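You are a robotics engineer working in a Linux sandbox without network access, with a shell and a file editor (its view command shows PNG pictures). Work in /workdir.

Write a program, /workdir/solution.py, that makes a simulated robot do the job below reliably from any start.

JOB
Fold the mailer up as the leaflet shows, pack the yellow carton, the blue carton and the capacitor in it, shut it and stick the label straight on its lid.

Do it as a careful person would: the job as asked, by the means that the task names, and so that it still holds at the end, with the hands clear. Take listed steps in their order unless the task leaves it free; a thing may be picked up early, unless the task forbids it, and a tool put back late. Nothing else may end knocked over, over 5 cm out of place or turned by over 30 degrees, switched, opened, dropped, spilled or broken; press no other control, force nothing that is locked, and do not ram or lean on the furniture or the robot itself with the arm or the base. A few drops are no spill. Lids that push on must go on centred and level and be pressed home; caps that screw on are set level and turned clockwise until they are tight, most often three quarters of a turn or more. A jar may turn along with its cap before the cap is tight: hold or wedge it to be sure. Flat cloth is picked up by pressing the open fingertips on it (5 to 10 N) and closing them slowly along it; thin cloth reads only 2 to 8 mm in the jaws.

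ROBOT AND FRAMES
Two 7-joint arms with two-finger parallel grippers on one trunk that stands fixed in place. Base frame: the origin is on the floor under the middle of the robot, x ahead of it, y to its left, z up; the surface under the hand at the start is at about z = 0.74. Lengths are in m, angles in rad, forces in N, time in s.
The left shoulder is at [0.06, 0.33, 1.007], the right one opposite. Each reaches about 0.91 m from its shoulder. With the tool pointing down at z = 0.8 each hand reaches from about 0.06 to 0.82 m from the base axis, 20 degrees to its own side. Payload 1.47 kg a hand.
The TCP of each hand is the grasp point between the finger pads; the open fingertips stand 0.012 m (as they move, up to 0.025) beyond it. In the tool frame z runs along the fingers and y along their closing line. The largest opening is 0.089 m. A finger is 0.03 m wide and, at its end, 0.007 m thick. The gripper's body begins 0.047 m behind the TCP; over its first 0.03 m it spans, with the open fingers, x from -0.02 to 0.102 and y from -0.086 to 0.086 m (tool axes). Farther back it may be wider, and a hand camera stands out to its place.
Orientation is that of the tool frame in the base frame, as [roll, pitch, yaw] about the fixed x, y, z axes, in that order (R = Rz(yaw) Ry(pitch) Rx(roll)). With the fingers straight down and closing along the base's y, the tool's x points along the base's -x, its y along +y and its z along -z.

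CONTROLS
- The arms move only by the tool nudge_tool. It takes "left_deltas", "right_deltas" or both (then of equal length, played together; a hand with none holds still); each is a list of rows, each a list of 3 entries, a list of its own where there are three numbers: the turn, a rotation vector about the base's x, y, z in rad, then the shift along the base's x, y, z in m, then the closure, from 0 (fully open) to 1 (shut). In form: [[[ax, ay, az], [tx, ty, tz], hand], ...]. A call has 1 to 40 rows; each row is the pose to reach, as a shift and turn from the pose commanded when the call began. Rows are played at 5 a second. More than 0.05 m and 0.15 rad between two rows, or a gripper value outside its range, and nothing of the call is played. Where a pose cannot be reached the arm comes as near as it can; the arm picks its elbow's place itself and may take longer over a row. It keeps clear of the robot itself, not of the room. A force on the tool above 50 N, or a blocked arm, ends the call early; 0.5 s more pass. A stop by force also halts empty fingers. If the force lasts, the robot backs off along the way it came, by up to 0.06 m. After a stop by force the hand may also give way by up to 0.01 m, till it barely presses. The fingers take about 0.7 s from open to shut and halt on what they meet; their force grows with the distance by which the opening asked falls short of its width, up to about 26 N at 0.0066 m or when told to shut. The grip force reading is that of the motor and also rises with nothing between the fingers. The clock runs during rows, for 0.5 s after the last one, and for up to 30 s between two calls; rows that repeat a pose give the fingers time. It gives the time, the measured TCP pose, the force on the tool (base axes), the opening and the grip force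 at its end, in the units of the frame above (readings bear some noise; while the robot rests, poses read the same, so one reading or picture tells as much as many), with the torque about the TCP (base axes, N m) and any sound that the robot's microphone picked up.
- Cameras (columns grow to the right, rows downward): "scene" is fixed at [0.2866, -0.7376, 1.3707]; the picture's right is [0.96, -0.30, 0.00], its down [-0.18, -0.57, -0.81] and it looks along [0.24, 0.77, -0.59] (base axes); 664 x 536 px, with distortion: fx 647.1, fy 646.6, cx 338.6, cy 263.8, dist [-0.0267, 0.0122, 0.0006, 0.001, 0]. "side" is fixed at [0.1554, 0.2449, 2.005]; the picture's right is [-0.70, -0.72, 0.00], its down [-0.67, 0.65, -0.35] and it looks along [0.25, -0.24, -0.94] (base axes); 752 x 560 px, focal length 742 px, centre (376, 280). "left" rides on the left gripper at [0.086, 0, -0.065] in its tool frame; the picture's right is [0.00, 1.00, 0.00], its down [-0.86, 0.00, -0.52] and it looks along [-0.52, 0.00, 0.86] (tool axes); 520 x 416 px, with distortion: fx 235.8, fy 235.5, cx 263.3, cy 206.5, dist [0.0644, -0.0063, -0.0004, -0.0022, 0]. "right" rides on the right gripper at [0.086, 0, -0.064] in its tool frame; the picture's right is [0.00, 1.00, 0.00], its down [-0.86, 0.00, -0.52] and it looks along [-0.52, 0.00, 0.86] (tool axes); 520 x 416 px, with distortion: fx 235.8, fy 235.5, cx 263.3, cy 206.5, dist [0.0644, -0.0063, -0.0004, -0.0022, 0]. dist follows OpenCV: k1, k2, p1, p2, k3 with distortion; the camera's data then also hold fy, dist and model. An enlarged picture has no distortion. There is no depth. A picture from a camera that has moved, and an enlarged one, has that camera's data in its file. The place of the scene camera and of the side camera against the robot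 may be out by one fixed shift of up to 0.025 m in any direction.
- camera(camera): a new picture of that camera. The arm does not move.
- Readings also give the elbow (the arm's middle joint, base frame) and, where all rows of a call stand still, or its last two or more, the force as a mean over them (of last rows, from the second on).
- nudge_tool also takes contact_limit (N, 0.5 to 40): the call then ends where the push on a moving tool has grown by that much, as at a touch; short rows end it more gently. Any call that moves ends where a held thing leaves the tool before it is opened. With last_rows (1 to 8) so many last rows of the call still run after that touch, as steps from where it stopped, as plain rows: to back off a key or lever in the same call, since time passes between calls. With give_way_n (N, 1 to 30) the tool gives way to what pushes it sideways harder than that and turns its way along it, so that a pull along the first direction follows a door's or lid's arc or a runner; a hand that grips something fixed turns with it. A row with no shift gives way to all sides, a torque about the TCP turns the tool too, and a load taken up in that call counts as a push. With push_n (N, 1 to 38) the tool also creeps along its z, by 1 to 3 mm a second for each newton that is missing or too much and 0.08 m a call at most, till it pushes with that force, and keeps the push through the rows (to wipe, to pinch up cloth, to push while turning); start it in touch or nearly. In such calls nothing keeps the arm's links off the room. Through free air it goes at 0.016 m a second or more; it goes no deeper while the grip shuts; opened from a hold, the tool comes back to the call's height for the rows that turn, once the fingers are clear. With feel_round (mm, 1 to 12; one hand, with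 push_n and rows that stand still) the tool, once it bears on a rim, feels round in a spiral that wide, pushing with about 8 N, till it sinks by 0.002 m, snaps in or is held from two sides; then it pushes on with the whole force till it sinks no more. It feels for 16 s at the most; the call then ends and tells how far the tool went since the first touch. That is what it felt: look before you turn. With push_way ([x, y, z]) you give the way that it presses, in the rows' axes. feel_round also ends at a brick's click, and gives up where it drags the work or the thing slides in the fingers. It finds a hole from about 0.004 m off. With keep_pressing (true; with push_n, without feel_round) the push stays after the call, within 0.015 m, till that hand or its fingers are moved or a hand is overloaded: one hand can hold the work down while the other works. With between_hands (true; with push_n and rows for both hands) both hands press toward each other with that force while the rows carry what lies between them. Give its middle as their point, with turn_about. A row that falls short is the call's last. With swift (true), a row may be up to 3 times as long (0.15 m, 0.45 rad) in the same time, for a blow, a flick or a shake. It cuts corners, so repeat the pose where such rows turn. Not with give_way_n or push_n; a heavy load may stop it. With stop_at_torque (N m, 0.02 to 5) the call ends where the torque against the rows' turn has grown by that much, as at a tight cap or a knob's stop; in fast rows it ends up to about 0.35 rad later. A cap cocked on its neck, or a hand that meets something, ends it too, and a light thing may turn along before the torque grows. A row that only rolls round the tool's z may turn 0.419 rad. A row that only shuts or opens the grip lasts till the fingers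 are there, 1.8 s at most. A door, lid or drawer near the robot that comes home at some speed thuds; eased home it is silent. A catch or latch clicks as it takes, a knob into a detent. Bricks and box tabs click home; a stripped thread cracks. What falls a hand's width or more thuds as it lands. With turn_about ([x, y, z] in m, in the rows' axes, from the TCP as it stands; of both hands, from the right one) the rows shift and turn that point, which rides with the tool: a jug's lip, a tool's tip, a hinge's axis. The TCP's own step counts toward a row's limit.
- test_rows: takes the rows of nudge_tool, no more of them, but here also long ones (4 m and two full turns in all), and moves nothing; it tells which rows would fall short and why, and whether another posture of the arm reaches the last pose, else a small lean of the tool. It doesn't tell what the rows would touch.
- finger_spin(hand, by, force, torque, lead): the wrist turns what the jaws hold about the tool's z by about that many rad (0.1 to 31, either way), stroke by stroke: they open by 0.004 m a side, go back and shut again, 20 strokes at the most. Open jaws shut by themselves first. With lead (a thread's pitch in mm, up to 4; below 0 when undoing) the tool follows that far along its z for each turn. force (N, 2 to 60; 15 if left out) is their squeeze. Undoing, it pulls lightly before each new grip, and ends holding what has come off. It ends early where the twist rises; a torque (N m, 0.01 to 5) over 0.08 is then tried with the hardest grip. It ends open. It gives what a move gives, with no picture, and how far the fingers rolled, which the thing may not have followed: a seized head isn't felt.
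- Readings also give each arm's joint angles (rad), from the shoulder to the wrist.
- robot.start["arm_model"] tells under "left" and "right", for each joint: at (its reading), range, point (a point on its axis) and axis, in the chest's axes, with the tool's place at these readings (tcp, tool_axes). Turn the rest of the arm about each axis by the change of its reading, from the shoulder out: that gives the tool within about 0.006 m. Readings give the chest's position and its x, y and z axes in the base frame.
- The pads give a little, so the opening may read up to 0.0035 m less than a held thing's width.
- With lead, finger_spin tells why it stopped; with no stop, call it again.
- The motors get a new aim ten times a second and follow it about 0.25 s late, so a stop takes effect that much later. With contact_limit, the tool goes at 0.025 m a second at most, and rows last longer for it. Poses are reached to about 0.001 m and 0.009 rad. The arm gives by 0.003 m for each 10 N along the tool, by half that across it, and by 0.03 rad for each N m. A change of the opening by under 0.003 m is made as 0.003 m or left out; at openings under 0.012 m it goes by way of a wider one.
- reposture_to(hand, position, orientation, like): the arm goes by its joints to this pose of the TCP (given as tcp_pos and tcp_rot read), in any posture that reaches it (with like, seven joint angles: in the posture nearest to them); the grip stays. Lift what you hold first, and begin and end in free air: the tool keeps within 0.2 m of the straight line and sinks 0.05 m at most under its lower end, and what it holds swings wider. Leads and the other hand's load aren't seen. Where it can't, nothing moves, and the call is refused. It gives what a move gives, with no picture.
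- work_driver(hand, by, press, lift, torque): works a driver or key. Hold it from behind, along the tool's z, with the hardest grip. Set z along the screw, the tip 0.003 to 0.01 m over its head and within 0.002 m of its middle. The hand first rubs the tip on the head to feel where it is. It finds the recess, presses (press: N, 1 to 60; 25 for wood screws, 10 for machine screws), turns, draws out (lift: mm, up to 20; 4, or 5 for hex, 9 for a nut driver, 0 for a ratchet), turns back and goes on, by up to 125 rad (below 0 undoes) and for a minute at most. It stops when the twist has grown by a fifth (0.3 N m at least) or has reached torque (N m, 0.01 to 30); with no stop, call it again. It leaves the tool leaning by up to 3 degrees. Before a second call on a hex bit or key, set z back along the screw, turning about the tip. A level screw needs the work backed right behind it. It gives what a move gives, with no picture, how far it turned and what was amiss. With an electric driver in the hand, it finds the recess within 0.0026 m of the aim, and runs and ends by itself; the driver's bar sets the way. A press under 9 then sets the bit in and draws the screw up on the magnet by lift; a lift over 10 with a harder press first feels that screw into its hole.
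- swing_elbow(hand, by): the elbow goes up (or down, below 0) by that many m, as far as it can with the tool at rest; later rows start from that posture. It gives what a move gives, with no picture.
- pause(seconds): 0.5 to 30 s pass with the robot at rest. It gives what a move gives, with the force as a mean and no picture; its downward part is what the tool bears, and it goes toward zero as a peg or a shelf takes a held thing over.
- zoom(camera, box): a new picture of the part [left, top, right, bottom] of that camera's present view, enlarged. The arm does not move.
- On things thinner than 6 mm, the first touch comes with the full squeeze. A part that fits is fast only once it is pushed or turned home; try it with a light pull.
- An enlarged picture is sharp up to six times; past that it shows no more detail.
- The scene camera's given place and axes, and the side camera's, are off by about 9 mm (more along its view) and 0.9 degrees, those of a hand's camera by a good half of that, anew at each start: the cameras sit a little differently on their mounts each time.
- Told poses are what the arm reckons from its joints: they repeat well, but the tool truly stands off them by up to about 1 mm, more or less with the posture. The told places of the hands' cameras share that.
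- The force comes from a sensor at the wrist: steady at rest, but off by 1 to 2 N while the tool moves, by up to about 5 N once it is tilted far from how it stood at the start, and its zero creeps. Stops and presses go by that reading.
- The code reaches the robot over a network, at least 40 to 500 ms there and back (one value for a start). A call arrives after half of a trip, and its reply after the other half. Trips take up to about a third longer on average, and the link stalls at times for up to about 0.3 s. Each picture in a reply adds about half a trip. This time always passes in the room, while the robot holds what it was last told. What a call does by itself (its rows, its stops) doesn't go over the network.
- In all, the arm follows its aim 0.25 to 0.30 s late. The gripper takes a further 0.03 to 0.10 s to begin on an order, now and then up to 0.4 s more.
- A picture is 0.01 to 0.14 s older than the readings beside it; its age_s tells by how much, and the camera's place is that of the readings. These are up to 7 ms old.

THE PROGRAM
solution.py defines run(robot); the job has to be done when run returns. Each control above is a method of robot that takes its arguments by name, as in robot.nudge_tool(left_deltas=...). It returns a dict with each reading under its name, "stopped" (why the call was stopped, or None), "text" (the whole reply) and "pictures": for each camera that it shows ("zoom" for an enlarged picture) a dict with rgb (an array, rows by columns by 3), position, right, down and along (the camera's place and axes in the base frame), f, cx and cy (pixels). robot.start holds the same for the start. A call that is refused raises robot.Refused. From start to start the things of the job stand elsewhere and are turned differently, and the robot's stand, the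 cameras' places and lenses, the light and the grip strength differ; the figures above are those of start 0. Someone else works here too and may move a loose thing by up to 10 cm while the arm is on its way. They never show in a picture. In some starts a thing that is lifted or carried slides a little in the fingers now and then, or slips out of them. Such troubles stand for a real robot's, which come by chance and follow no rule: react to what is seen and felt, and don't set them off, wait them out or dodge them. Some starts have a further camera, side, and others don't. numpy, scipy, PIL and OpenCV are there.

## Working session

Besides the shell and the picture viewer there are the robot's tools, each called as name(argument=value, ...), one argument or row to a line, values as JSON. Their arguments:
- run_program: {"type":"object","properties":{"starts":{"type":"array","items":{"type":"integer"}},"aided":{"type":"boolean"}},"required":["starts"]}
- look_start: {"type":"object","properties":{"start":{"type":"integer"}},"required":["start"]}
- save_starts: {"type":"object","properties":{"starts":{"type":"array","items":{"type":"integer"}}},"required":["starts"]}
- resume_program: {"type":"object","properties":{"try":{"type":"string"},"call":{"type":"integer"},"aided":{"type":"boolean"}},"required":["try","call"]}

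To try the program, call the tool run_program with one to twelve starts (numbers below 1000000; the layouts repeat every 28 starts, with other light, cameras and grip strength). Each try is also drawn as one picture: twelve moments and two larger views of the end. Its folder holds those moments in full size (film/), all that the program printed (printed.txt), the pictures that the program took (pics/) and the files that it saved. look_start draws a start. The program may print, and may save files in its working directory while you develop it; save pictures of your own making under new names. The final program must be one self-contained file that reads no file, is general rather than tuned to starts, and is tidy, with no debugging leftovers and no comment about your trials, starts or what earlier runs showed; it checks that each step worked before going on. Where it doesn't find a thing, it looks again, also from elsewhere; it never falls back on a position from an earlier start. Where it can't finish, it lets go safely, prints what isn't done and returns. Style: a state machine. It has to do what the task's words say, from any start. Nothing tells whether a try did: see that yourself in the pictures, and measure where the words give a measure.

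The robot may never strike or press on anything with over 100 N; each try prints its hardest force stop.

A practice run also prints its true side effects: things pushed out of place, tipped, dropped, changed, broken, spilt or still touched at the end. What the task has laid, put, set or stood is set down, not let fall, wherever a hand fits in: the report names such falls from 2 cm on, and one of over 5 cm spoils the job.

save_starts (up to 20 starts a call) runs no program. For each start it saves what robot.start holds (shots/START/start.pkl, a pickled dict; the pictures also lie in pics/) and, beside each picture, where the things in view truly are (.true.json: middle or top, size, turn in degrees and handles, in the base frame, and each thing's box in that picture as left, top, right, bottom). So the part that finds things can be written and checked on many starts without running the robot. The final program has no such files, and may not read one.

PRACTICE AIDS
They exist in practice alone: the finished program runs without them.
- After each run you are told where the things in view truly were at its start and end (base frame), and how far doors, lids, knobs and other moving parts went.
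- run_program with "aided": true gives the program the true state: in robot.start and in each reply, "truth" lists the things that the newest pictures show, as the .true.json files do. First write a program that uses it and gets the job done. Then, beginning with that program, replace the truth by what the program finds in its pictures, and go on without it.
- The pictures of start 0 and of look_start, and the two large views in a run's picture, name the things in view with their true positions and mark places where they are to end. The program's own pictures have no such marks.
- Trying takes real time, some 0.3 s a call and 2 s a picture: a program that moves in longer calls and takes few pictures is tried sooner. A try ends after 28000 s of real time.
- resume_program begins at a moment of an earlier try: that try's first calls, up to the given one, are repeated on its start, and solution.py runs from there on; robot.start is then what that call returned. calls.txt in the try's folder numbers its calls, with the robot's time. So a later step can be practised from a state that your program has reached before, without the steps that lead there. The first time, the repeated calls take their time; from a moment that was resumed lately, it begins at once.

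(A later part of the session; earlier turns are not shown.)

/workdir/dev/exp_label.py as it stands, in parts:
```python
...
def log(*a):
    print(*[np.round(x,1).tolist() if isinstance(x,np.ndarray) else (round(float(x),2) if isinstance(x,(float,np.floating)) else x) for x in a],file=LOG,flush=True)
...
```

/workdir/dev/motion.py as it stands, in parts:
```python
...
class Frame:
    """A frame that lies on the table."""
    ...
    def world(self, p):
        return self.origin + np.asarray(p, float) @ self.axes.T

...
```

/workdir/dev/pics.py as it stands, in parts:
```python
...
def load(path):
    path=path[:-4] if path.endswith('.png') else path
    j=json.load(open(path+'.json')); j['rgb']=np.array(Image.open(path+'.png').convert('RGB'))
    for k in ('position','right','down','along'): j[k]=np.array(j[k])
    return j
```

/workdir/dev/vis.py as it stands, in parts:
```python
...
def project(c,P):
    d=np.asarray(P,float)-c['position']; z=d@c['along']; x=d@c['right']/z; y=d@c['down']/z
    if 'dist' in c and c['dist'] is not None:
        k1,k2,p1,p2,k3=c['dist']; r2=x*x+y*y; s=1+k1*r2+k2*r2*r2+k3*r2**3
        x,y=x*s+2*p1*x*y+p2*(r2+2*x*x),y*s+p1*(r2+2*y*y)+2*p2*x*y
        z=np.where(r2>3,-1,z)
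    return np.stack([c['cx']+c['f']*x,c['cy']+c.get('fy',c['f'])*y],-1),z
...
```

run_program(
  starts=[5,13,15,16,21,23],
  aided=true,
)

```text
start 5: the program ran to its end; ended at 57 s after 27 calls; force stops 0; side effects: none; picture: runs/050_start5/film.png
truly, at the start (base frame, m): mailer middle [0.589, -0.015, 0.741], turned -67.0 degrees; yellow carton middle [0.643, 0.196, 0.749], turned 97.0 degrees; mailer inside top [0.593, -0.014, 0.743], turned -67.0 degrees; blue carton middle [0.691, 0.294, 0.748], turned 32.0 degrees; capacitor middle [0.515, 0.247, 0.749], turned -32.0 degrees; label middle [0.688, -0.387, 0.816], turned -88.0 degrees; mailer right front ear middle [0.558, -0.143, 0.741], turned to -0.0 degrees (shut 90.0, open 0.0); mailer front wall middle [0.515, -0.047, 0.741], turned to 0.0 degrees (shut 90.0, open 0.0); mailer right outer wall middle [0.635, -0.122, 0.741], turned to -0.0 degrees (shut 90.0, open 0.0); mailer right wall top middle [0.648, -0.152, 0.741], turned to -0.0 degrees (shut 90.0, open 0.0); mailer right inner wall middle [0.661, -0.181, 0.741], turned to -0.0 degrees (shut 90.0, open 0.0); mailer right back ear middle [0.704, -0.08, 0.741], turned to 0.0 degrees (shut 90.0, open 0.0); mailer left front ear middle [0.475, 0.049, 0.741], turned to -0.0 degrees (shut 90.0, open 0.0); mailer back wall middle [0.664, 0.017, 0.741], turned to -0.0 degrees (shut 90.0, open 0.0); mailer left inner wall middle [0.518, 0.15, 0.741], turned to -0.0 degrees (shut 90.0, open 0.0); mailer left outer wall middle [0.544, 0.091, 0.741], turned to -0.0 degrees (shut 90.0, open 0.0)
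truly, at the end (base frame, m): mailer middle [0.602, -0.008, 0.741], turned -60.0 degrees; yellow carton middle [0.643, 0.196, 0.749], turned 97.0 degrees; mailer inside top [0.606, -0.006, 0.743], turned -60.0 degrees; blue carton middle [0.691, 0.294, 0.748], turned 32.0 degrees; capacitor middle [0.515, 0.247, 0.749], turned -32.0 degrees; label middle [0.688, -0.387, 0.816], turned -88.0 degrees; mailer back wall middle [0.672, 0.033, 0.741], turned to -0.0 degrees (shut 90.0, open 0.0); mailer left back ear middle [0.618, 0.122, 0.742], turned to 0.4 degrees (shut 90.0, open 0.0); mailer left outer wall middle [0.544, 0.091, 0.742], turned to 0.2 degrees (shut 90.0, open 0.0); mailer lid middle [0.741, 0.073, 0.742], turned to 0.0 degrees (shut 90.0, open 0.0); mailer left wall top middle [0.527, 0.12, 0.742], turned to -0.0 degrees (shut 90.0, open 0.0); mailer left lid wing middle [0.692, 0.156, 0.742], turned to 0.2 degrees (shut 90.0, open 0.0); mailer front wall middle [0.532, -0.049, 0.742], turned to 0.1 degrees (shut 90.0, open 0.0); mailer right back ear middle [0.724, -0.059, 0.742], turned to 0.0 degrees (shut 90.0, open 0.0); mailer left front ear middle [0.48, 0.042, 0.742], turned to 0.0 degrees (shut 90.0, open 0.0); mailer right outer wall middle [0.66, -0.108, 0.742], turned to 0.0 degrees (shut 90.0, open 0.0)
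truly, parts that move: mailer right front ear turns from 90 (shut) to 0 (open) degrees: -0 at the start, -0 to -0 on the way, -0 at the end; mailer front wall turns from 90 (shut) to 0 (open) degrees: 0 at the start, 0 to 0.1 on the way, 0.1 at the end; mailer right outer wall turns from 90 (shut) to 0 (open) degrees: -0 at the start, -0 to -0 on the way, 0 at the end; mailer right wall top turns from 90 (shut) to 0 (open) degrees: -0 at the start, -0 to -0 on the way, -0 at the end; mailer right inner wall turns from 90 (shut) to 0 (open) degrees: -0 at the start, -0 to -0 on the way, -0 at the end; mailer right back ear turns from 90 (shut) to 0 (open) degrees: 0 at the start, 0 to 0 on the way, 0 at the end; mailer left front ear turns from 90 (shut) to 0 (open) degrees: -0 at the start, -0 to -0 on the way, 0 at the end; mailer back wall turns from 90 (shut) to 0 (open) degrees: -0 at the start, -0 to -0 on the way, -0 at the end

start 13: the program ran to its end; ended at 70 s after 27 calls; force stops 0; side effects: none; picture: runs/050_start13/film.png
truly, at the start (base frame, m): mailer middle [0.497, 0.145, 0.741], turned -76.0 degrees; yellow carton middle [0.607, 0.401, 0.749], turned 176.0 degrees; mailer inside top [0.501, 0.146, 0.743], turned -76.0 degrees; blue carton middle [0.417, 0.441, 0.748], turned -98.0 degrees; capacitor middle [0.38, 0.275, 0.749], turned -134.0 degrees; label middle [0.577, -0.13, 0.816], turned -114.0 degrees; mailer left inner wall middle [0.453, 0.32, 0.741], turned to -0.0 degrees (shut 90.0, open 0.0); mailer left wall top middle [0.46, 0.289, 0.741], turned to -0.0 degrees (shut 90.0, open 0.0); mailer left outer wall middle [0.469, 0.257, 0.741], turned to -0.0 degrees (shut 90.0, open 0.0); mailer right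 front ear middle [0.446, 0.024, 0.741], turned to -0.0 degrees (shut 90.0, open 0.0); mailer left back ear middle [0.548, 0.267, 0.741], turned to 0.0 degrees (shut 90.0, open 0.0); mailer left front ear middle [0.394, 0.227, 0.741], turned to -0.0 degrees (shut 90.0, open 0.0); mailer right wall top middle [0.534, 0.002, 0.741], turned to -0.0 degrees (shut 90.0, open 0.0); folded blue t-shirt middle [0.57, 0.733, 0.769], turned -89.0 degrees; mailer right inner wall middle [0.542, -0.029, 0.741], turned to -0.0 degrees (shut 90.0, open 0.0); mailer right outer wall middle [0.526, 0.034, 0.741], turned to -0.0 degrees (shut 90.0, open 0.0)
truly, at the end (base frame, m): mailer middle [0.508, 0.152, 0.742], turned -69.0 degrees; yellow carton middle [0.607, 0.401, 0.749], turned 176.0 degrees; mailer inside top [0.512, 0.154, 0.743], turned -69.0 degrees; blue carton middle [0.417, 0.441, 0.748], turned -98.0 degrees; capacitor middle [0.38, 0.275, 0.749], turned -134.0 degrees; label middle [0.577, -0.13, 0.816], turned -114.0 degrees; mailer back wall middle [0.584, 0.181, 0.741], turned to 0.0 degrees (shut 90.0, open 0.0); mailer left back ear middle [0.545, 0.279, 0.742], turned to 0.1 degrees (shut 90.0, open 0.0); mailer left outer wall middle [0.467, 0.26, 0.742], turned to 0.1 degrees (shut 90.0, open 0.0); mailer lid middle [0.658, 0.21, 0.742], turned to 0.0 degrees (shut 90.0, open 0.0); mailer left wall top middle [0.455, 0.291, 0.742], turned to -0.0 degrees (shut 90.0, open 0.0); mailer front wall middle [0.433, 0.123, 0.742], turned to 0.1 degrees (shut 90.0, open 0.0); mailer left lid wing middle [0.624, 0.3, 0.742], turned to 0.0 degrees (shut 90.0, open 0.0); mailer right back ear middle [0.62, 0.083, 0.742], turned to 0.1 degrees (shut 90.0, open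 0.0); mailer left front ear middle [0.396, 0.222, 0.742], turned to 0.0 degrees (shut 90.0, open 0.0); mailer right outer wall middle [0.55, 0.044, 0.742], turned to 0.1 degrees (shut 90.0, open 0.0)
truly, parts that move: mailer left inner wall turns from 90 (shut) to 0 (open) degrees: -0 at the start, -0 to -0 on the way, -0 at the end; mailer left wall top turns from 90 (shut) to 0 (open) degrees: -0 at the start, -0 to -0 on the way, -0 at the end; mailer left outer wall turns from 90 (shut) to 0 (open) degrees: -0 at the start, -0 to 0.1 on the way, 0.1 at the end; mailer right front ear turns from 90 (shut) to 0 (open) degrees: -0 at the start, -0 to -0 on the way, -0 at the end; mailer left back ear turns from 90 (shut) to 0 (open) degrees: 0 at the start, 0 to 0.1 on the way, 0.1 at the end; mailer left front ear turns from 90 (shut) to 0 (open) degrees: -0 at the start, -0 to -0 on the way, 0 at the end; mailer right wall top turns from 90 (shut) to 0 (open) degrees: -0 at the start, -0 to -0 on the way, -0 at the end; mailer right inner wall turns from 90 (shut) to 0 (open) degrees: -0 at the start, -0 to -0 on the way, -0 at the end

start 15: the program ran to its end; ended at 57 s after 27 calls; force stops 0; side effects: none; picture: runs/050_start15/film.png
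truly, at the start (base frame, m): mailer middle [0.686, -0.009, 0.741], turned 112.0 degrees; yellow carton middle [0.707, 0.251, 0.749], turned -150.0 degrees; mailer inside top [0.682, -0.011, 0.743], turned 112.0 degrees; blue carton middle [0.617, 0.355, 0.748], turned 32.0 degrees; capacitor middle [0.473, 0.133, 0.749], turned 57.0 degrees; label middle [0.593, -0.321, 0.816], turned -124.0 degrees; mailer tuck flap middle [0.467, -0.098, 0.741], turned to -0.0 degrees (shut 90.0, open 0.0); mailer right inner wall middle [0.618, 0.158, 0.741], turned to -0.0 degrees (shut 90.0, open 0.0); mailer right wall top middle [0.63, 0.128, 0.741], turned to -0.0 degrees (shut 90.0, open 0.0); mailer lid middle [0.537, -0.069, 0.741], turned to -0.0 degrees (shut 90.0, open 0.0); mailer left lid wing middle [0.573, -0.158, 0.741], turned to 0.0 degrees (shut 90.0, open 0.0); mailer right back ear middle [0.573, 0.058, 0.741], turned to 0.0 degrees (shut 90.0, open 0.0); mailer right lid wing middle [0.501, 0.02, 0.741], turned to 0.0 degrees (shut 90.0, open 0.0); mailer right outer wall middle [0.642, 0.098, 0.741], turned to -0.0 degrees (shut 90.0, open 0.0); mailer back wall middle [0.61, -0.04, 0.741], turned to -0.0 degrees (shut 90.0, open 0.0); mailer left back ear middle [0.651, -0.136, 0.741], turned to 0.0 degrees (shut 90.0, open 0.0)
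truly, at the end (base frame, m): mailer middle [0.689, 0.012, 0.742], turned 121.0 degrees; yellow carton middle [0.707, 0.251, 0.749], turned -150.0 degrees; mailer inside top [0.686, 0.01, 0.743], turned 121.0 degrees; blue carton middle [0.617, 0.355, 0.748], turned 32.0 degrees; capacitor middle [0.473, 0.133, 0.749], turned 57.0 degrees; label middle [0.593, -0.321, 0.816], turned -124.0 degrees; mailer back wall middle [0.62, -0.03, 0.741], turned to 0.0 degrees (shut 90.0, open 0.0); mailer right back ear middle [0.567, 0.061, 0.742], turned to 0.2 degrees (shut 90.0, open 0.0); mailer right outer wall middle [0.63, 0.111, 0.742], turned to 0.4 degrees (shut 90.0, open 0.0); mailer front wall middle [0.759, 0.053, 0.742], turned to 0.1 degrees (shut 90.0, open 0.0); mailer lid middle [0.551, -0.07, 0.742], turned to 0.0 degrees (shut 90.0, open 0.0); mailer right wall top middle [0.614, 0.139, 0.742], turned to -0.1 degrees (shut 90.0, open 0.0); mailer left back ear middle [0.675, -0.119, 0.742], turned to 0.4 degrees (shut 90.0, open 0.0); mailer right front ear middle [0.704, 0.142, 0.742], turned to 0.0 degrees (shut 90.0, open 0.0); mailer right lid wing middle [0.502, 0.012, 0.742], turned to 0.1 degrees (shut 90.0, open 0.0); mailer left outer wall middle [0.748, -0.088, 0.742], turned to 0.1 degrees (shut 90.0, open 0.0)
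truly, parts that move: mailer tuck flap turns from 90 (shut) to 0 (open) degrees: -0 at the start, -0 to -0 on the way, -0 at the end; mailer right inner wall turns from 90 (shut) to 0 (open) degrees: -0 at the start, -0 to -0 on the way, -0 at the end; mailer right wall top turns from 90 (shut) to 0 (open) degrees: -0 at the start, -0.1 to -0 on the way, -0.1 at the end; mailer lid turns from 90 (shut) to 0 (open) degrees: -0 at the start, -0 to -0 on the way, 0 at the end; mailer left lid wing turns from 90 (shut) to 0 (open) degrees: 0 at the start, 0 to 0 on the way, 0 at the end; mailer right back ear turns from 90 (shut) to 0 (open) degrees: 0 at the start, 0 to 0.2 on the way, 0.2 at the end; mailer right lid wing turns from 90 (shut) to 0 (open) degrees: 0 at the start, 0 to 0.1 on the way, 0.1 at the end; mailer right outer wall turns from 90 (shut) to 0 (open) degrees: -0 at the start, -0 to 0.7 on the way, 0.4 at the end

start 16: the program ran to its end; ended at 53 s after 27 calls; force stops 1, the hardest at 50 N; side effects: none; picture: runs/050_start16/film.png
truly, at the start (base frame, m): mailer middle [0.545, 0.016, 0.741], turned -108.0 degrees; yellow carton middle [0.524, 0.242, 0.749], turned 57.0 degrees; mailer inside top [0.548, 0.015, 0.743], turned -108.0 degrees; blue carton middle [0.737, 0.246, 0.748], turned 81.0 degrees; capacitor middle [0.764, 0.168, 0.749], turned 143.0 degrees; label middle [0.66, -0.337, 0.816], turned -75.0 degrees; mailer right front ear middle [0.436, -0.059, 0.741], turned to -0.0 degrees (shut 90.0, open 0.0); mailer right wall top middle [0.498, -0.125, 0.741], turned to -0.0 degrees (shut 90.0, open 0.0); mailer right inner wall middle [0.488, -0.155, 0.741], turned to -0.0 degrees (shut 90.0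, open 0.0); mailer right outer wall middle [0.509, -0.094, 0.741], turned to -0.0 degrees (shut 90.0, open 0.0); mailer front wall middle [0.468, 0.041, 0.741], turned to 0.0 degrees (shut 90.0, open 0.0); mailer left front ear middle [0.502, 0.141, 0.741], turned to -0.0 degrees (shut 90.0, open 0.0); mailer right back ear middle [0.587, -0.108, 0.741], turned to 0.0 degrees (shut 90.0, open 0.0); mailer left wall top middle [0.591, 0.157, 0.741], turned to -0.0 degrees (shut 90.0, open 0.0); mailer left inner wall middle [0.601, 0.187, 0.741], turned to -0.0 degrees (shut 90.0, open 0.0); mailer left outer wall middle [0.581, 0.126, 0.741], turned to -0.0 degrees (shut 90.0, open 0.0)
truly, at the end (base frame, m): mailer middle [0.548, 0.017, 0.742], turned -107.0 degrees; yellow carton middle [0.524, 0.242, 0.749], turned 57.0 degrees; mailer inside top [0.552, 0.016, 0.743], turned -107.0 degrees; blue carton middle [0.737, 0.246, 0.748], turned 81.0 degrees; capacitor middle [0.764, 0.168, 0.749], turned 143.0 degrees; label middle [0.66, -0.337, 0.816], turned -75.0 degrees; mailer back wall middle [0.626, -0.007, 0.742], turned to 0.0 degrees (shut 90.0, open 0.0); mailer left back ear middle [0.654, 0.094, 0.742], turned to 0.3 degrees (shut 90.0, open 0.0); mailer left outer wall middle [0.581, 0.127, 0.742], turned to 0.4 degrees (shut 90.0, open 0.0); mailer lid middle [0.702, -0.03, 0.742], turned to -0.0 degrees (shut 90.0, open 0.0); mailer right back ear middle [0.594, -0.107, 0.742], turned to 0.1 degrees (shut 90.0, open 0.0); mailer front wall middle [0.471, 0.04, 0.742], turned to 0.3 degrees (shut 90.0, open 0.0); mailer right outer wall middle [0.515, -0.094, 0.742], turned to 0.0 degrees (shut 90.0, open 0.0); mailer left wall top middle [0.591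, 0.159, 0.742], turned to -0.0 degrees (shut 90.0, open 0.0); mailer left lid wing middle [0.729, 0.062, 0.742], turned to 0.1 degrees (shut 90.0, open 0.0); mailer left front ear middle [0.502, 0.14, 0.742], turned to 0.2 degrees (shut 90.0, open 0.0)
truly, parts that move: mailer right front ear turns from 90 (shut) to 0 (open) degrees: -0 at the start, -0 to -0 on the way, -0 at the end; mailer right wall top turns from 90 (shut) to 0 (open) degrees: -0 at the start, -0 to -0 on the way, -0 at the end; mailer right inner wall turns from 90 (shut) to 0 (open) degrees: -0 at the start, -0 to -0 on the way, -0 at the end; mailer right outer wall turns from 90 (shut) to 0 (open) degrees: -0 at the start, -0 to 0.2 on the way, 0 at the end; mailer front wall turns from 90 (shut) to 0 (open) degrees: 0 at the start, 0 to 0.3 on the way, 0.3 at the end; mailer left front ear turns from 90 (shut) to 0 (open) degrees: -0 at the start, -0 to 0.2 on the way, 0.2 at the end; mailer right back ear turns from 90 (shut) to 0 (open) degrees: 0 at the start, 0 to 0.1 on the way, 0.1 at the end; mailer left wall top turns from 90 (shut) to 0 (open) degrees: -0 at the start, -0 to -0 on the way, -0 at the end

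start 21: the program ran to its end; ended at 57 s after 27 calls; force stops 0; side effects: none; picture: runs/050_start21/film.png
truly, at the start (base frame, m): mailer middle [0.327, -0.028, 0.741], turned -97.0 degrees; yellow carton middle [0.532, 0.162, 0.749], turned 111.0 degrees; mailer inside top [0.331, -0.028, 0.743], turned -97.0 degrees; blue carton middle [0.348, 0.287, 0.748], turned 112.0 degrees; capacitor middle [0.461, 0.201, 0.749], turned 40.0 degrees; label middle [0.395, -0.363, 0.816], turned -118.0 degrees; mailer right lid wing middle [0.476, -0.141, 0.741], turned to 0.0 degrees (shut 90.0, open 0.0); mailer right back ear middle [0.395, -0.141, 0.741], turned to 0.0 degrees (shut 90.0, open 0.0); mailer lid middle [0.487, -0.046, 0.741], turned to -0.0 degrees (shut 90.0, open 0.0); mailer back wall middle [0.408, -0.037, 0.741], turned to -0.0 degrees (shut 90.0, open 0.0); mailer right outer wall middle [0.314, -0.142, 0.741], turned to -0.0 degrees (shut 90.0, open 0.0); mailer right wall top middle [0.311, -0.175, 0.741], turned to -0.0 degrees (shut 90.0, open 0.0); mailer right inner wall middle [0.307, -0.207, 0.741], turned to -0.0 degrees (shut 90.0, open 0.0); mailer tuck flap middle [0.562, -0.054, 0.741], turned to -0.0 degrees (shut 90.0, open 0.0); mailer left inner wall middle [0.348, 0.151, 0.741], turned to -0.0 degrees (shut 90.0, open 0.0); mailer left lid wing middle [0.498, 0.049, 0.741], turned to 0.0 degrees (shut 90.0, open 0.0)
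truly, at the end (base frame, m): mailer middle [0.337, -0.017, 0.742], turned -90.0 degrees; yellow carton middle [0.532, 0.162, 0.749], turned 111.0 degrees; mailer inside top [0.341, -0.017, 0.743], turned -90.0 degrees; blue carton middle [0.348, 0.287, 0.748], turned 112.0 degrees; capacitor middle [0.461, 0.201, 0.749], turned 40.0 degrees; label middle [0.395, -0.363, 0.816], turned -118.0 degrees; mailer back wall middle [0.418, -0.017, 0.742], turned to 0.0 degrees (shut 90.0, open 0.0); mailer left back ear middle [0.417, 0.088, 0.742], turned to 0.7 degrees (shut 90.0, open 0.0); mailer left outer wall middle [0.338, 0.099, 0.742], turned to 0.3 degrees (shut 90.0, open 0.0); mailer front wall middle [0.256, -0.016, 0.742], turned to 0.5 degrees (shut 90.0, open 0.0); mailer lid middle [0.497, -0.017, 0.742], turned to -0.0 degrees (shut 90.0, open 0.0); mailer left wall top middle [0.338, 0.132, 0.742], turned to -0.1 degrees (shut 90.0, open 0.0); mailer right back ear middle [0.416, -0.122, 0.742], turned to 0.1 degrees (shut 90.0, open 0.0); mailer left front ear middle [0.258, 0.089, 0.742], turned to 0.2 degrees (shut 90.0, open 0.0); mailer right outer wall middle [0.336, -0.132, 0.742], turned to 0.2 degrees (shut 90.0, open 0.0); mailer left lid wing middle [0.498, 0.078, 0.742], turned to 0.3 degrees (shut 90.0, open 0.0)
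truly, parts that move: mailer right lid wing turns from 90 (shut) to 0 (open) degrees: 0 at the start, 0 to 0 on the way, 0 at the end; mailer right back ear turns from 90 (shut) to 0 (open) degrees: 0 at the start, 0 to 0.1 on the way, 0.1 at the end; mailer lid turns from 90 (shut) to 0 (open) degrees: -0 at the start, -0 to -0 on the way, -0 at the end; mailer back wall turns from 90 (shut) to 0 (open) degrees: -0 at the start, -0 to -0 on the way, 0 at the end; mailer right outer wall turns from 90 (shut) to 0 (open) degrees: -0 at the start, -0 to 0.2 on the way, 0.2 at the end; mailer right wall top turns from 90 (shut) to 0 (open) degrees: -0 at the start, -0 to -0 on the way, -0 at the end; mailer right inner wall turns from 90 (shut) to 0 (open) degrees: -0 at the start, -0 to -0 on the way, -0 at the end; mailer tuck flap turns from 90 (shut) to 0 (open) degrees: -0 at the start, -0 to -0 on the way, -0 at the end

start 23: the program ran to its end; ended at 71 s after 27 calls; force stops 0; side effects: none; picture: runs/050_start23/film.png
truly, at the start (base frame, m): mailer middle [0.588, -0.106, 0.741], turned -113.0 degrees; yellow carton middle [0.598, 0.277, 0.749], turned 79.0 degrees; mailer inside top [0.591, -0.107, 0.743], turned -113.0 degrees; blue carton middle [0.589, 0.186, 0.748], turned 126.0 degrees; capacitor middle [0.662, 0.171, 0.749], turned 15.0 degrees; label middle [0.569, -0.416, 0.816], turned -63.0 degrees; mailer right front ear middle [0.473, -0.171, 0.741], turned to -0.0 degrees (shut 90.0, open 0.0); mailer right outer wall middle [0.543, -0.212, 0.741], turned to -0.0 degrees (shut 90.0, open 0.0); mailer right wall top middle [0.53, -0.242, 0.741], turned to -0.0 degrees (shut 90.0, open 0.0); mailer front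 wall middle [0.513, -0.074, 0.741], turned to 0.0 degrees (shut 90.0, open 0.0); mailer right inner wall middle [0.517, -0.272, 0.741], turned to -0.0 degrees (shut 90.0, open 0.0); folded blue t-shirt middle [0.67, 0.583, 0.769], turned -89.0 degrees; mailer right back ear middle [0.62, -0.233, 0.741], turned to 0.0 degrees (shut 90.0, open 0.0); folded blue t-shirt middle [0.666, 0.573, 0.749], turned -91.0 degrees; mailer left front ear middle [0.555, 0.022, 0.741], turned to -0.0 degrees (shut 90.0, open 0.0); mailer back wall middle [0.662, -0.137, 0.741], turned to -0.0 degrees (shut 90.0, open 0.0)
truly, at the end (base frame, m): mailer middle [0.591, -0.098, 0.742], turned -109.0 degrees; yellow carton middle [0.598, 0.277, 0.749], turned 79.0 degrees; mailer inside top [0.595, -0.099, 0.743], turned -109.0 degrees; blue carton middle [0.589, 0.186, 0.748], turned 126.0 degrees; capacitor middle [0.662, 0.171, 0.749], turned 15.0 degrees; label middle [0.569, -0.416, 0.816], turned -63.0 degrees; mailer back wall middle [0.668, -0.124, 0.742], turned to 0.0 degrees (shut 90.0, open 0.0); mailer left back ear middle [0.7, -0.024, 0.742], turned to 0.3 degrees (shut 90.0, open 0.0); mailer left outer wall middle [0.629, 0.011, 0.742], turned to 0.3 degrees (shut 90.0, open 0.0); mailer front wall middle [0.515, -0.071, 0.742], turned to 0.2 degrees (shut 90.0, open 0.0); mailer left wall top middle [0.639, 0.043, 0.742], turned to -0.0 degrees (shut 90.0, open 0.0); mailer lid middle [0.743, -0.15, 0.742], turned to -0.0 degrees (shut 90.0, open 0.0); mailer left front ear middle [0.55, 0.027, 0.742], turned to 0.2 degrees (shut 90.0, open 0.0); mailer right back ear middle [0.632, -0.223, 0.742], turned to 0.1 degrees (shut 90.0, open 0.0); mailer right outer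 wall middle [0.553, -0.207, 0.742], turned to 0.2 degrees (shut 90.0, open 0.0); mailer left lid wing middle [0.774, -0.059, 0.742], turned to 0.2 degrees (shut 90.0, open 0.0)
truly, parts that move: mailer right front ear turns from 90 (shut) to 0 (open) degrees: -0 at the start, -0 to -0 on the way, -0 at the end; mailer right outer wall turns from 90 (shut) to 0 (open) degrees: -0 at the start, -0 to 0.3 on the way, 0.2 at the end; mailer right wall top turns from 90 (shut) to 0 (open) degrees: -0 at the start, -0 to -0 on the way, -0 at the end; mailer front wall turns from 90 (shut) to 0 (open) degrees: 0 at the start, 0 to 0.2 on the way, 0.2 at the end; mailer right inner wall turns from 90 (shut) to 0 (open) degrees: -0 at the start, -0 to -0 on the way, -0 at the end; mailer right back ear turns from 90 (shut) to 0 (open) degrees: 0 at the start, 0 to 0.1 on the way, 0.1 at the end; mailer left front ear turns from 90 (shut) to 0 (open) degrees: -0 at the start, -0 to 0.2 on the way, 0.2 at the end; mailer back wall turns from 90 (shut) to 0 (open) degrees: -0 at the start, -0 to -0 on the way, 0 at the end
```

```bash
cd /workdir; for d in $(ls -d runs/050*); do echo $d; cut -c1-200 $d/log.txt; done
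```

```text
runs/050_start13
left [85.9, 0.4, -65.4] [-51.7, -0.0, 85.6] 235.8 263.3 206.5
right [85.6, 0.2, -65.5] [-51.7, -0.0, 85.6] 235.8 263.3 206.5
press 10 t 63.7 l [-0.3, 45.7, 2.7] [-2.1, -3.4, 9.1] r [403.7, -221.5, 350.0] [0.3, -0.0, -0.1] | M[0, 1, 1] y0 t0 
drag t 67.2 l [-35.4, 55.4, 2.0] [2.2, -3.5, 10.9] r [403.7, -221.6, 350.0] [0.2, -0.1, -0.2] | M[-3, 13, 1] y7 t0 
[-1.5, 3.2, 2.0] 19.48
want 40,40: turned 7.0 [9.3, 12.2, 0.0]
runs/050_start15
left [86.8, 0.2, -65.0] [-51.7, -0.1, 85.6] 235.8 263.3 206.5
right [86.9, 0.4, -65.4] [-51.6, 0.1, 85.7] 235.8 263.3 206.5
press 20 t 52.7 l [401.2, 168.8, 349.9] [0.0, 0.0, -0.0] r [0.2, 43.3, 2.3] [-0.1, 5.2, 15.2] | M[0, 0, 1] y0 t0 
drag t 56.0 l [401.1, 168.7, 349.9] [0.1, 0.1, -0.2] r [31.8, 25.4, -3.1] [-6.5, 3.0, 18.4] | M[17, -12, 1] y9 t0 Rout=1 
[-6.3, 3.2, 7.1] 19.82
want 40,40: turned 9.0 [6.2, 14.7, 0.0]
runs/050_start16
left [86.3, -0.0, -65.1] [-51.6, -0.1, 85.6] 235.8 263.3 206.5
right [85.7, -0.1, -65.2] [-51.7, -0.0, 85.6] 235.8 263.3 206.5
press 20 t 49.2 l [-0.5, 46.9, 2.7] [-0.8, -6.1, 15.9] r [351.9, -59.7, 350.1] [0.1, -0.2, 0.0] | M[0, 2, 1] y0 t0 
drag stopped in row 7 (left hand): the force on the tool passed its limit at 50 N (the readings are from after the stop); the commanded pose is now the measured one []
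drag t 51.2 l [-11.6, 43.6, 2.4] [-0.0, 0.1, 2.7] r [351.9, -59.2, 349.8] [0.1, 0.0, -0.1] | M[-2, 3, 1] y1 t0 stopped in row 7 (left hand): the force on the tool passed its limit at 50 N (the reading
[0.0, 0.0, 0.0] -0.17
want 40,40: turned 1.0 [3.2, 1.7, 0.0]
runs/050_start21
left [86.5, -0.2, -65.2] [-51.6, -0.2, 85.6] 235.8 263.3 206.5
right [86.9, 0.3, -65.0] [-51.7, -0.1, 85.6] 235.8 263.3 206.5
press 20 t 52.0 l [-331.5, 12.3, 349.9] [0.1, 0.2, -0.1] r [-1.3, 45.3, 2.3] [4.4, -4.6, 17.5] | M[0, 1, 1] y0 t0 
drag t 55.3 l [-331.4, 12.4, 349.9] [0.2, -0.1, 0.2] r [-39.0, 43.9, -1.7] [7.6, -0.5, 19.3] | M[-12, 9, 1] y7 t0 Lbe=1 
[-3.6, 1.2, 5.7] 19.19
want 40,40: turned 7.0 [10.3, 16.5, 0.0]
runs/050_start23
left [86.3, 0.3, -65.2] [-51.8, -0.0, 85.6] 235.8 263.3 206.5
right [85.7, 0.4, -65.3] [-51.7, 0.1, 85.6] 235.8 263.3 206.5
press 20 t 65.0 l [-292.5, -350.8, 350.2] [0.2, -0.2, -0.0] r [-1.4, 46.3, 2.4] [2.7, -4.9, 16.2] | M[-1, 1, 1] y0 t0 
drag t 68.6 l [-292.4, -350.7, 350.2] [0.2, -0.2, 0.1] r [-33.7, 37.9, -2.6] [5.8, 3.2, 18.2] | M[-8, 2, 1] y4 t0 
[-6.6, 6.2, 6.6] 19.08
want 40,40: turned 4.0 [4.1, 10.9, 0.0]
runs/050_start5
left [86.2, -0.4, -65.2] [-51.8, -0.0, 85.5] 235.8 263.3 206.5
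right [86.2, -0.6, -65.5] [-51.8, 0.0, 85.5] 235.8 263.3 206.5
press 10 t 51.9 l [0.9, 45.5, 3.0] [-1.1, -1.2, 8.4] r [180.6, -304.0, 350.1] [0.0, 0.0, 0.2] | M[1, 1, 1] y0 t0 
drag t 55.3 l [-31.6, 58.8, 1.7] [3.1, -2.6, 9.7] r [180.7, -304.1, 350.1] [0.0, -0.0, 0.1] | M[0, 14, 2] y7 t0 
[-0.3, 5.5, 2.3] 19.36
want 40,40: turned 7.0 [10.5, 11.9, 0.0]
```

```bash
cd /workdir
python3 - <<'E'
import pickle,glob,numpy as np,cv2
from PIL import Image
rows=[]
for d in sorted(glob.glob('runs/050*')):
    shots,T,m=pickle.load(open(d+'/shots.pkl','rb'))
    rows.append(np.hstack([cv2.resize(z['pictures']['zoom']['rgb'],(240,192),interpolation=cv2.INTER_AREA) for h,t,z,r in shots if (h,t) not in (('right','side'),('left','far'))]))
    if len(rows)==1:
        for h,t,z,r in shots: c=z['pictures']['zoom']; print(h,t,c['f'],c['cx'],c['cy'],c['along'].round(3),c['position'].round(4),c['age_s'])
Image.fromarray(np.vstack(rows)).save('v/a.png')
E
```

```text
left near 246.4 261.3 206.9 [ 0.513  0.001 -0.858] [0.2938 0.2007 1.1804] 0.035
right near 246.4 261.3 206.9 [ 0.515 -0.001 -0.857] [ 0.2945 -0.2001  1.18  ] 0.041
left far 246.4 261.3 206.9 [ 0.657  0.    -0.754] [0.4598 0.2001 1.1433] 0.024
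right far 246.4 261.3 206.9 [ 0.657 -0.    -0.754] [ 0.4601 -0.2003  1.1432] 0.02
left side 335.2 262.9 270.3 [ 0.157 -0.731 -0.664] [0.4604 0.4136 1.0878] 0.025
right side 335.2 262.9 270.3 [ 0.159  0.732 -0.662] [ 0.461  -0.1012  1.0883] 0.032
left yellow carton 620.7 267.6 328.1 [ 0.427  0.38  -0.821] [0.5422 0.3488 0.9411] 0.014
left blue carton 620.7 267.6 328.1 [ 0.355  0.436 -0.827] [0.3616 0.3809 0.9413] 0.032
left capacitor 620.7 267.6 328.1 [ 0.521  0.26  -0.813] [0.3013 0.2395 0.9399] 0.046
right label 620.7 267.6 328.1 [ 0.562 -0.166 -0.811] [ 0.4936 -0.1071  1.0062] 0.027
```

View /workdir/v/a.png

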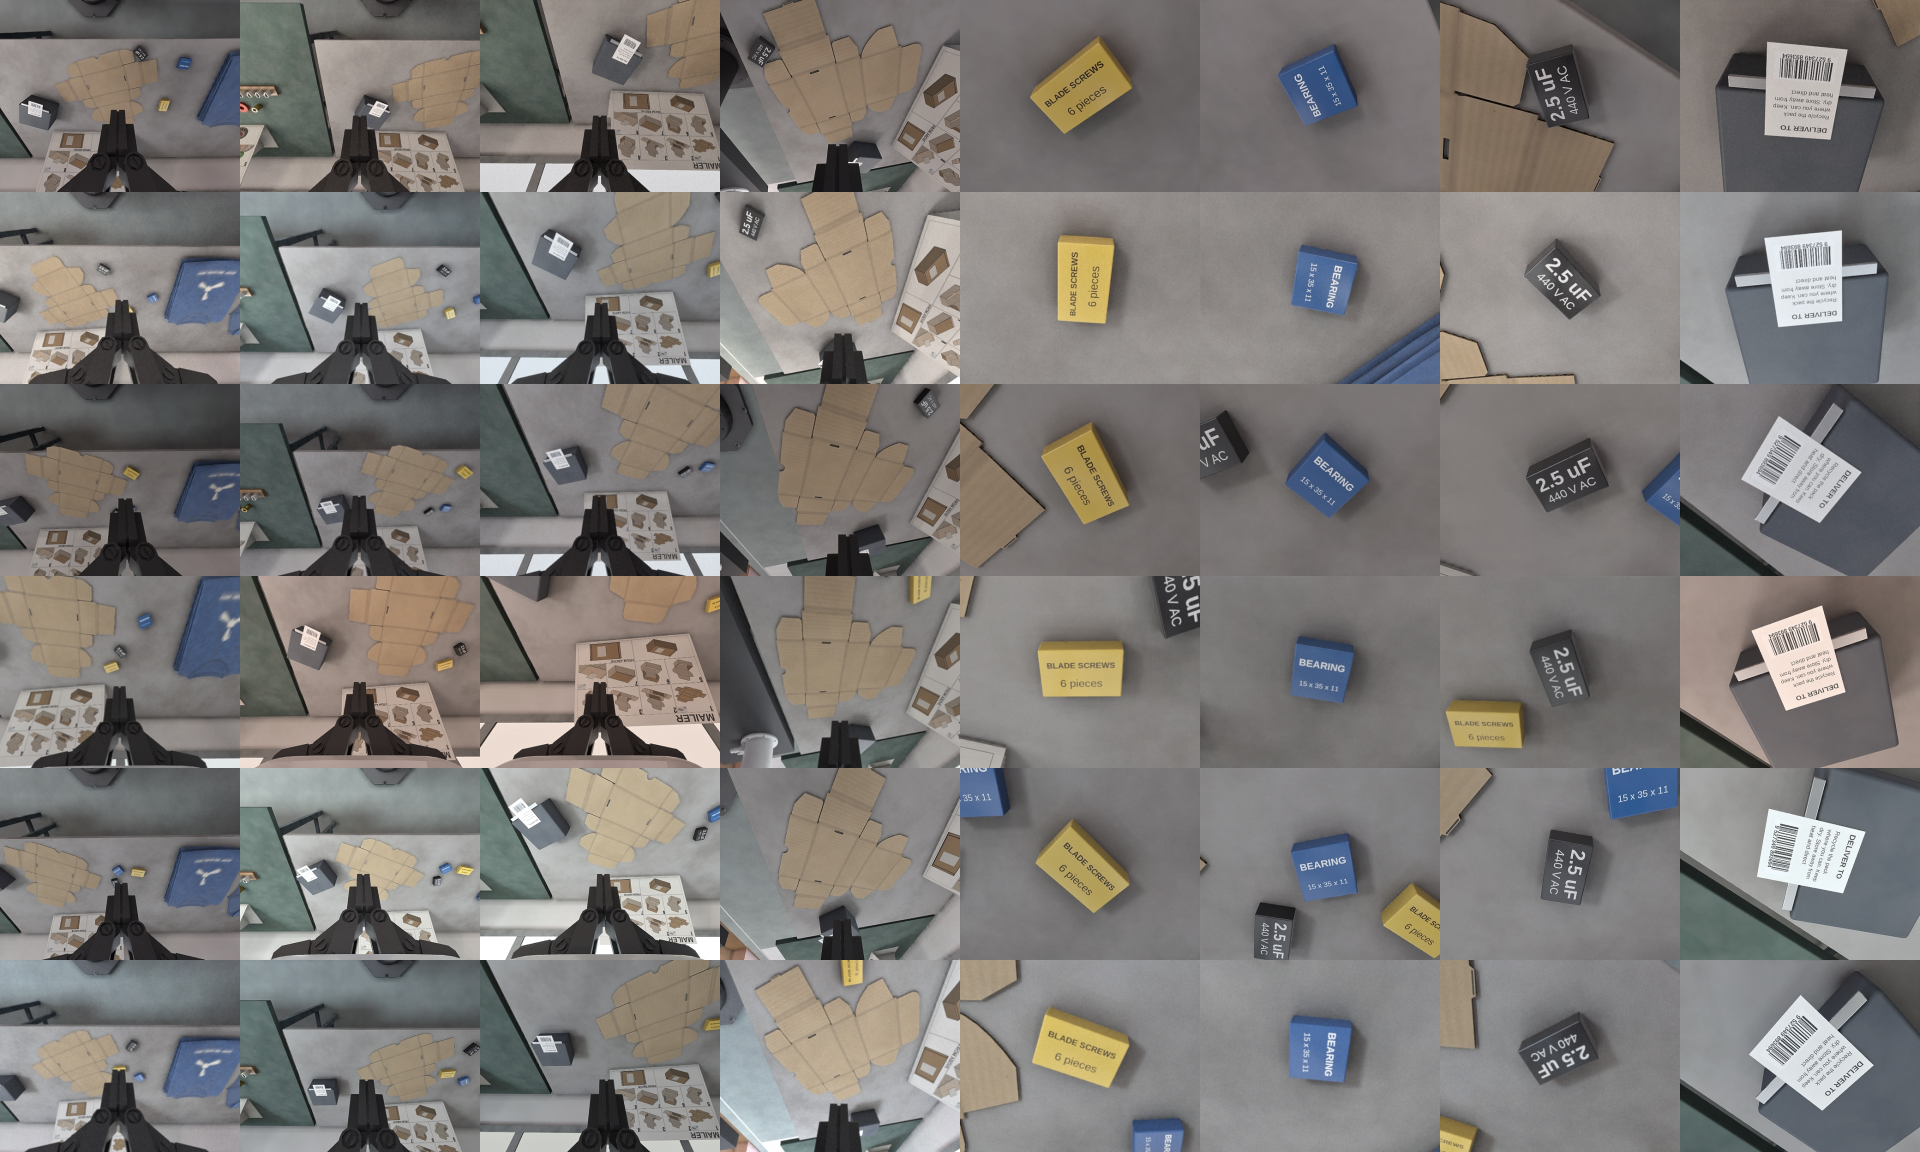

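```bash
cd /workdir; cat > /tmp/col.py <<'E'
import pickle,glob,numpy as np,cv2,sys
sys.path.insert(0,'dev'); from vis import project
exec(open('dev/motion.py').read())
def grey(rgb):
    p=rgb[::6,::6].reshape(-1,3)+6.; p=p[(p.min(1)>45)&(p.max(1)<250)]
    c=np.log(p[:,[0,2]]/p[:,1:2]); m=np.zeros(2)
    for bw in (.2,.15,.1,.07,.05,.05):
        w=np.exp(-((c-m)**2).sum(1)/bw**2); m=w@c/w.sum()
    return np.exp([m[0],0,m[1]]), np.median(p[w>.3,1])
for d in sorted(glob.glob('runs/050*')):
    shots,T,m=pickle.load(open(d+'/shots.pkl','rb'))
    print(d)
    for h,t,z,r in shots:
        c=z['pictures']['zoom']; im=c['rgb'].astype('f4'); g,lev=grey(im); b=(im+6)/g; o=[]
        if t in ('near',): continue
        for n in ('mailer','yellow carton','blue carton','capacitor','label'):
            if t not in ('far','side',n): continue
            q=T[n]; F=Frame(q['centre'][0]*1000,q['centre'][1]*1000,q['yaw'],q['foot_top_z'][1]*1000); s=np.array(q['size'])*300
            P=F.world(np.random.uniform(-1,1,(200,3))*s*[1,1,0])/1000; uv,zz=project(c,P); uv=uv.round().astype(int)
            if uv.min()<0 or uv[:,0].max()>519 or uv[:,1].max()>416: continue
            v=np.median(b[uv[:,1],uv[:,0]],0); o.append('%s w%.2f g%.2f l%.2f'%(n[:3],np.log(v[0]/v[2]),np.log(v[1]/v[2]),v.mean()/lev))
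        print(' ',h[0],t[:4],np.log(g)[[0,2]].round(2),int(lev),*o,sep=' |')
E
python3 /tmp/col.py | head -60
```

```text
runs/050_start13
  |l |far |[ 0.05 -0.  ] |122 |yel w0.70 g0.59 l1.13
  |r |far |[ 0.06 -0.04] |138 |lab w-0.05 g-0.02 l1.53
  |l |side |[ 0.04 -0.  ] |124 |mai w0.28 g0.17 l1.06 |cap w-0.03 g-0.02 l0.49 |lab w0.01 g-0.00 l0.28
  |r |side |[ 0.06 -0.03] |118 |mai w0.27 g0.16 l1.08 |yel w0.70 g0.58 l1.10 |blu w-0.74 g-0.41 l0.72 |cap w-0.04 g-0.05 l0.63
  |l |yell |[0.04 0.  ] |111 |yel w0.71 g0.60 l1.18
  |l |blue |[0.05 0.01] |119 |blu w-0.84 g-0.41 l0.76
  |l |capa |[0.05 0.  ] |110 |cap w-0.07 g-0.04 l0.59
  |r |labe |[ 0.05 -0.02] |119 |lab w-0.02 g-0.01 l1.64
runs/050_start15
  |l |far |[ 0.04 -0.02] |150 |mai w0.24 g0.15 l1.08 |yel w0.47 g0.38 l1.25 |blu w-0.55 g-0.31 l0.84
  |r |far |[-0.01  0.01] |147 |mai w0.25 g0.16 l0.95 |yel w0.44 g0.36 l1.13 |lab w-0.02 g-0.00 l1.55
  |l |side |[ 0.03 -0.02] |165 |mai w0.25 g0.16 l0.97 |cap w-0.03 g-0.04 l0.49 |lab w0.01 g-0.04 l0.24
  |r |side |[-0.01  0.01] |170 |mai w0.24 g0.16 l1.00 |yel w0.68 g0.57 l1.01 |blu w-0.02 g0.00 l0.48 |cap w-0.05 g-0.04 l0.69
  |l |yell |[ 0.03 -0.02] |148 |yel w0.64 g0.54 l1.16
  |l |blue |[ 0.03 -0.02] |141 |blu w-0.65 g-0.33 l0.85
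  |l |capa |[ 0.03 -0.02] |156 |cap w-0.05 g-0.03 l0.51
  |r |labe |[-0.01  0.02] |155 |lab w-0.01 g0.00 l1.53
runs/050_start16
  |l |far |[ 0.04 -0.01] |122 |mai w0.26 g0.17 l1.06 |yel w0.75 g0.64 l1.12 |blu w-0.48 g-0.28 l0.94 |cap w-0.06 g-0.02 l0.91
  |r |far |[0.02 0.01] |134 |mai w0.26 g0.16 l0.97 |blu w-0.38 g-0.22 l0.93 |cap w-0.05 g-0.02 l0.83 |lab w-0.04 g-0.01 l1.58
  |l |side |[ 0.03 -0.01] |120 |mai w0.27 g0.17 l1.03 |cap w-0.06 g-0.03 l0.73 |lab w0.02 g-0.01 l0.30
  |r |side |[0.02 0.01] |118 |mai w0.27 g0.17 l1.05 |yel w0.72 g0.59 l1.04 |blu w-0.52 g-0.30 l0.91 |cap w-0.04 g-0.02 l1.01
  |l |yell |[ 0.04 -0.01] |116 |yel w0.64 g0.53 l1.20
  |l |blue |[ 0.04 -0.01] |116 |blu w-0.74 g-0.38 l0.83
  |l |capa |[ 0.04 -0.01] |126 |cap w-0.07 g-0.05 l0.50
  |r |labe |[0.01 0.02] |134 |lab w-0.02 g0.00 l1.54
runs/050_start21
  |l |far |[ 0.02 -0.01] |138 |yel w0.65 g0.55 l1.16
  |r |far |[ 0.11 -0.06] |150
  |l |side |[ 0.01 -0.  ] |134 |mai w0.27 g0.17 l1.06 |lab w-0.02 g-0.03 l0.31
  |r |side |[ 0.11 -0.06] |137 |mai w0.27 g0.17 l1.05 |yel w0.38 g0.31 l1.30 |blu w-0.04 g-0.01 l0.50 |cap w-0.01 g-0.02 l0.67
  |l |yell |[ 0.02 -0.01] |140 |yel w0.53 g0.44 l1.22
  |l |blue |[ 0.02 -0.01] |121 |blu w-0.64 g-0.34 l0.88
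  |l |capa |[ 0.02 -0.01] |121 |cap w-0.07 g-0.03 l0.74
  |r |labe |[ 0.11 -0.06] |146 |lab w-0.03 g-0.01 l1.58
runs/050_start23
  |l |far |[0.02 0.  ] |138 |mai w0.25 g0.16 l1.06 |yel w0.60 g0.50 l1.11 |blu w-0.53 g-0.29 l0.88 |cap w-0.08 g-0.05 l0.72
  |r |far |[-0.   -0.01] |175 |mai w0.24 g0.15 l1.03 |cap w-0.05 g-0.03 l0.55 |lab w-0.02 g-0.01 l1.50
  |l |side |[0.01 0.  ] |142 |mai w0.25 g0.16 l1.02 |lab w0.08 g0.00 l0.26
  |r |side |[-0.01 -0.01] |153 |mai w0.25 g0.16 l1.06 |yel w-0.03 g-0.01 l0.45 |blu w-0.02 g-0.01 l0.45 |cap w-0.02 g-0.00 l0.45
  |l |yell |[0.02 0.  ] |124 |yel w0.61 g0.52 l1.21
  |l |blue |[0.01 0.01] |135 |blu w-0.64 g-0.34 l0.85
  |l |capa |[0.01 0.01] |137 |cap w-0.07 g-0.04 l0.65
  |r |labe |[-0.02  0.01] |164 |lab w-0.02 g-0.00 l1.52
runs/050_start5
  |l |far |[0.   0.01] |144 |mai w0.24 g0.15 l1.11 |yel w0.59 g0.48 l1.19 |blu w-0.41 g-0.24 l0.95 |cap w-0.02 g-0.03 l0.65
  |r |far |[-0.01  0.  ] |143 |mai w0.26 g0.17 l0.93 |yel w0.78 g0.65 l0.94 |lab w-0.03 g-0.01 l1.41
  |l |side |[-0.01  0.01] |174 |mai w0.26 g0.17 l1.01 |lab w0.00 g-0.01 l0.27
  |r |side |[-0.01  0.  ] |132 |mai w0.26 g0.16 l1.02 |yel w0.75 g0.61 l1.02 |blu w-0.76 g-0.40 l0.68 |cap w-0.05 g-0.08 l0.39
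  |l |yell |[0.   0.01] |146 |yel w0.65 g0.54 l1.19
  |l |blue |[0.   0.01] |147 |blu w-0.54 g-0.30 l0.92
  |l |capa |[0.   0.01] |136 |cap w-0.08 g-0.05 l0.58
  |r |labe |[-0.02  0.02] |153 |lab w0.00 g0.01 l1.50
```

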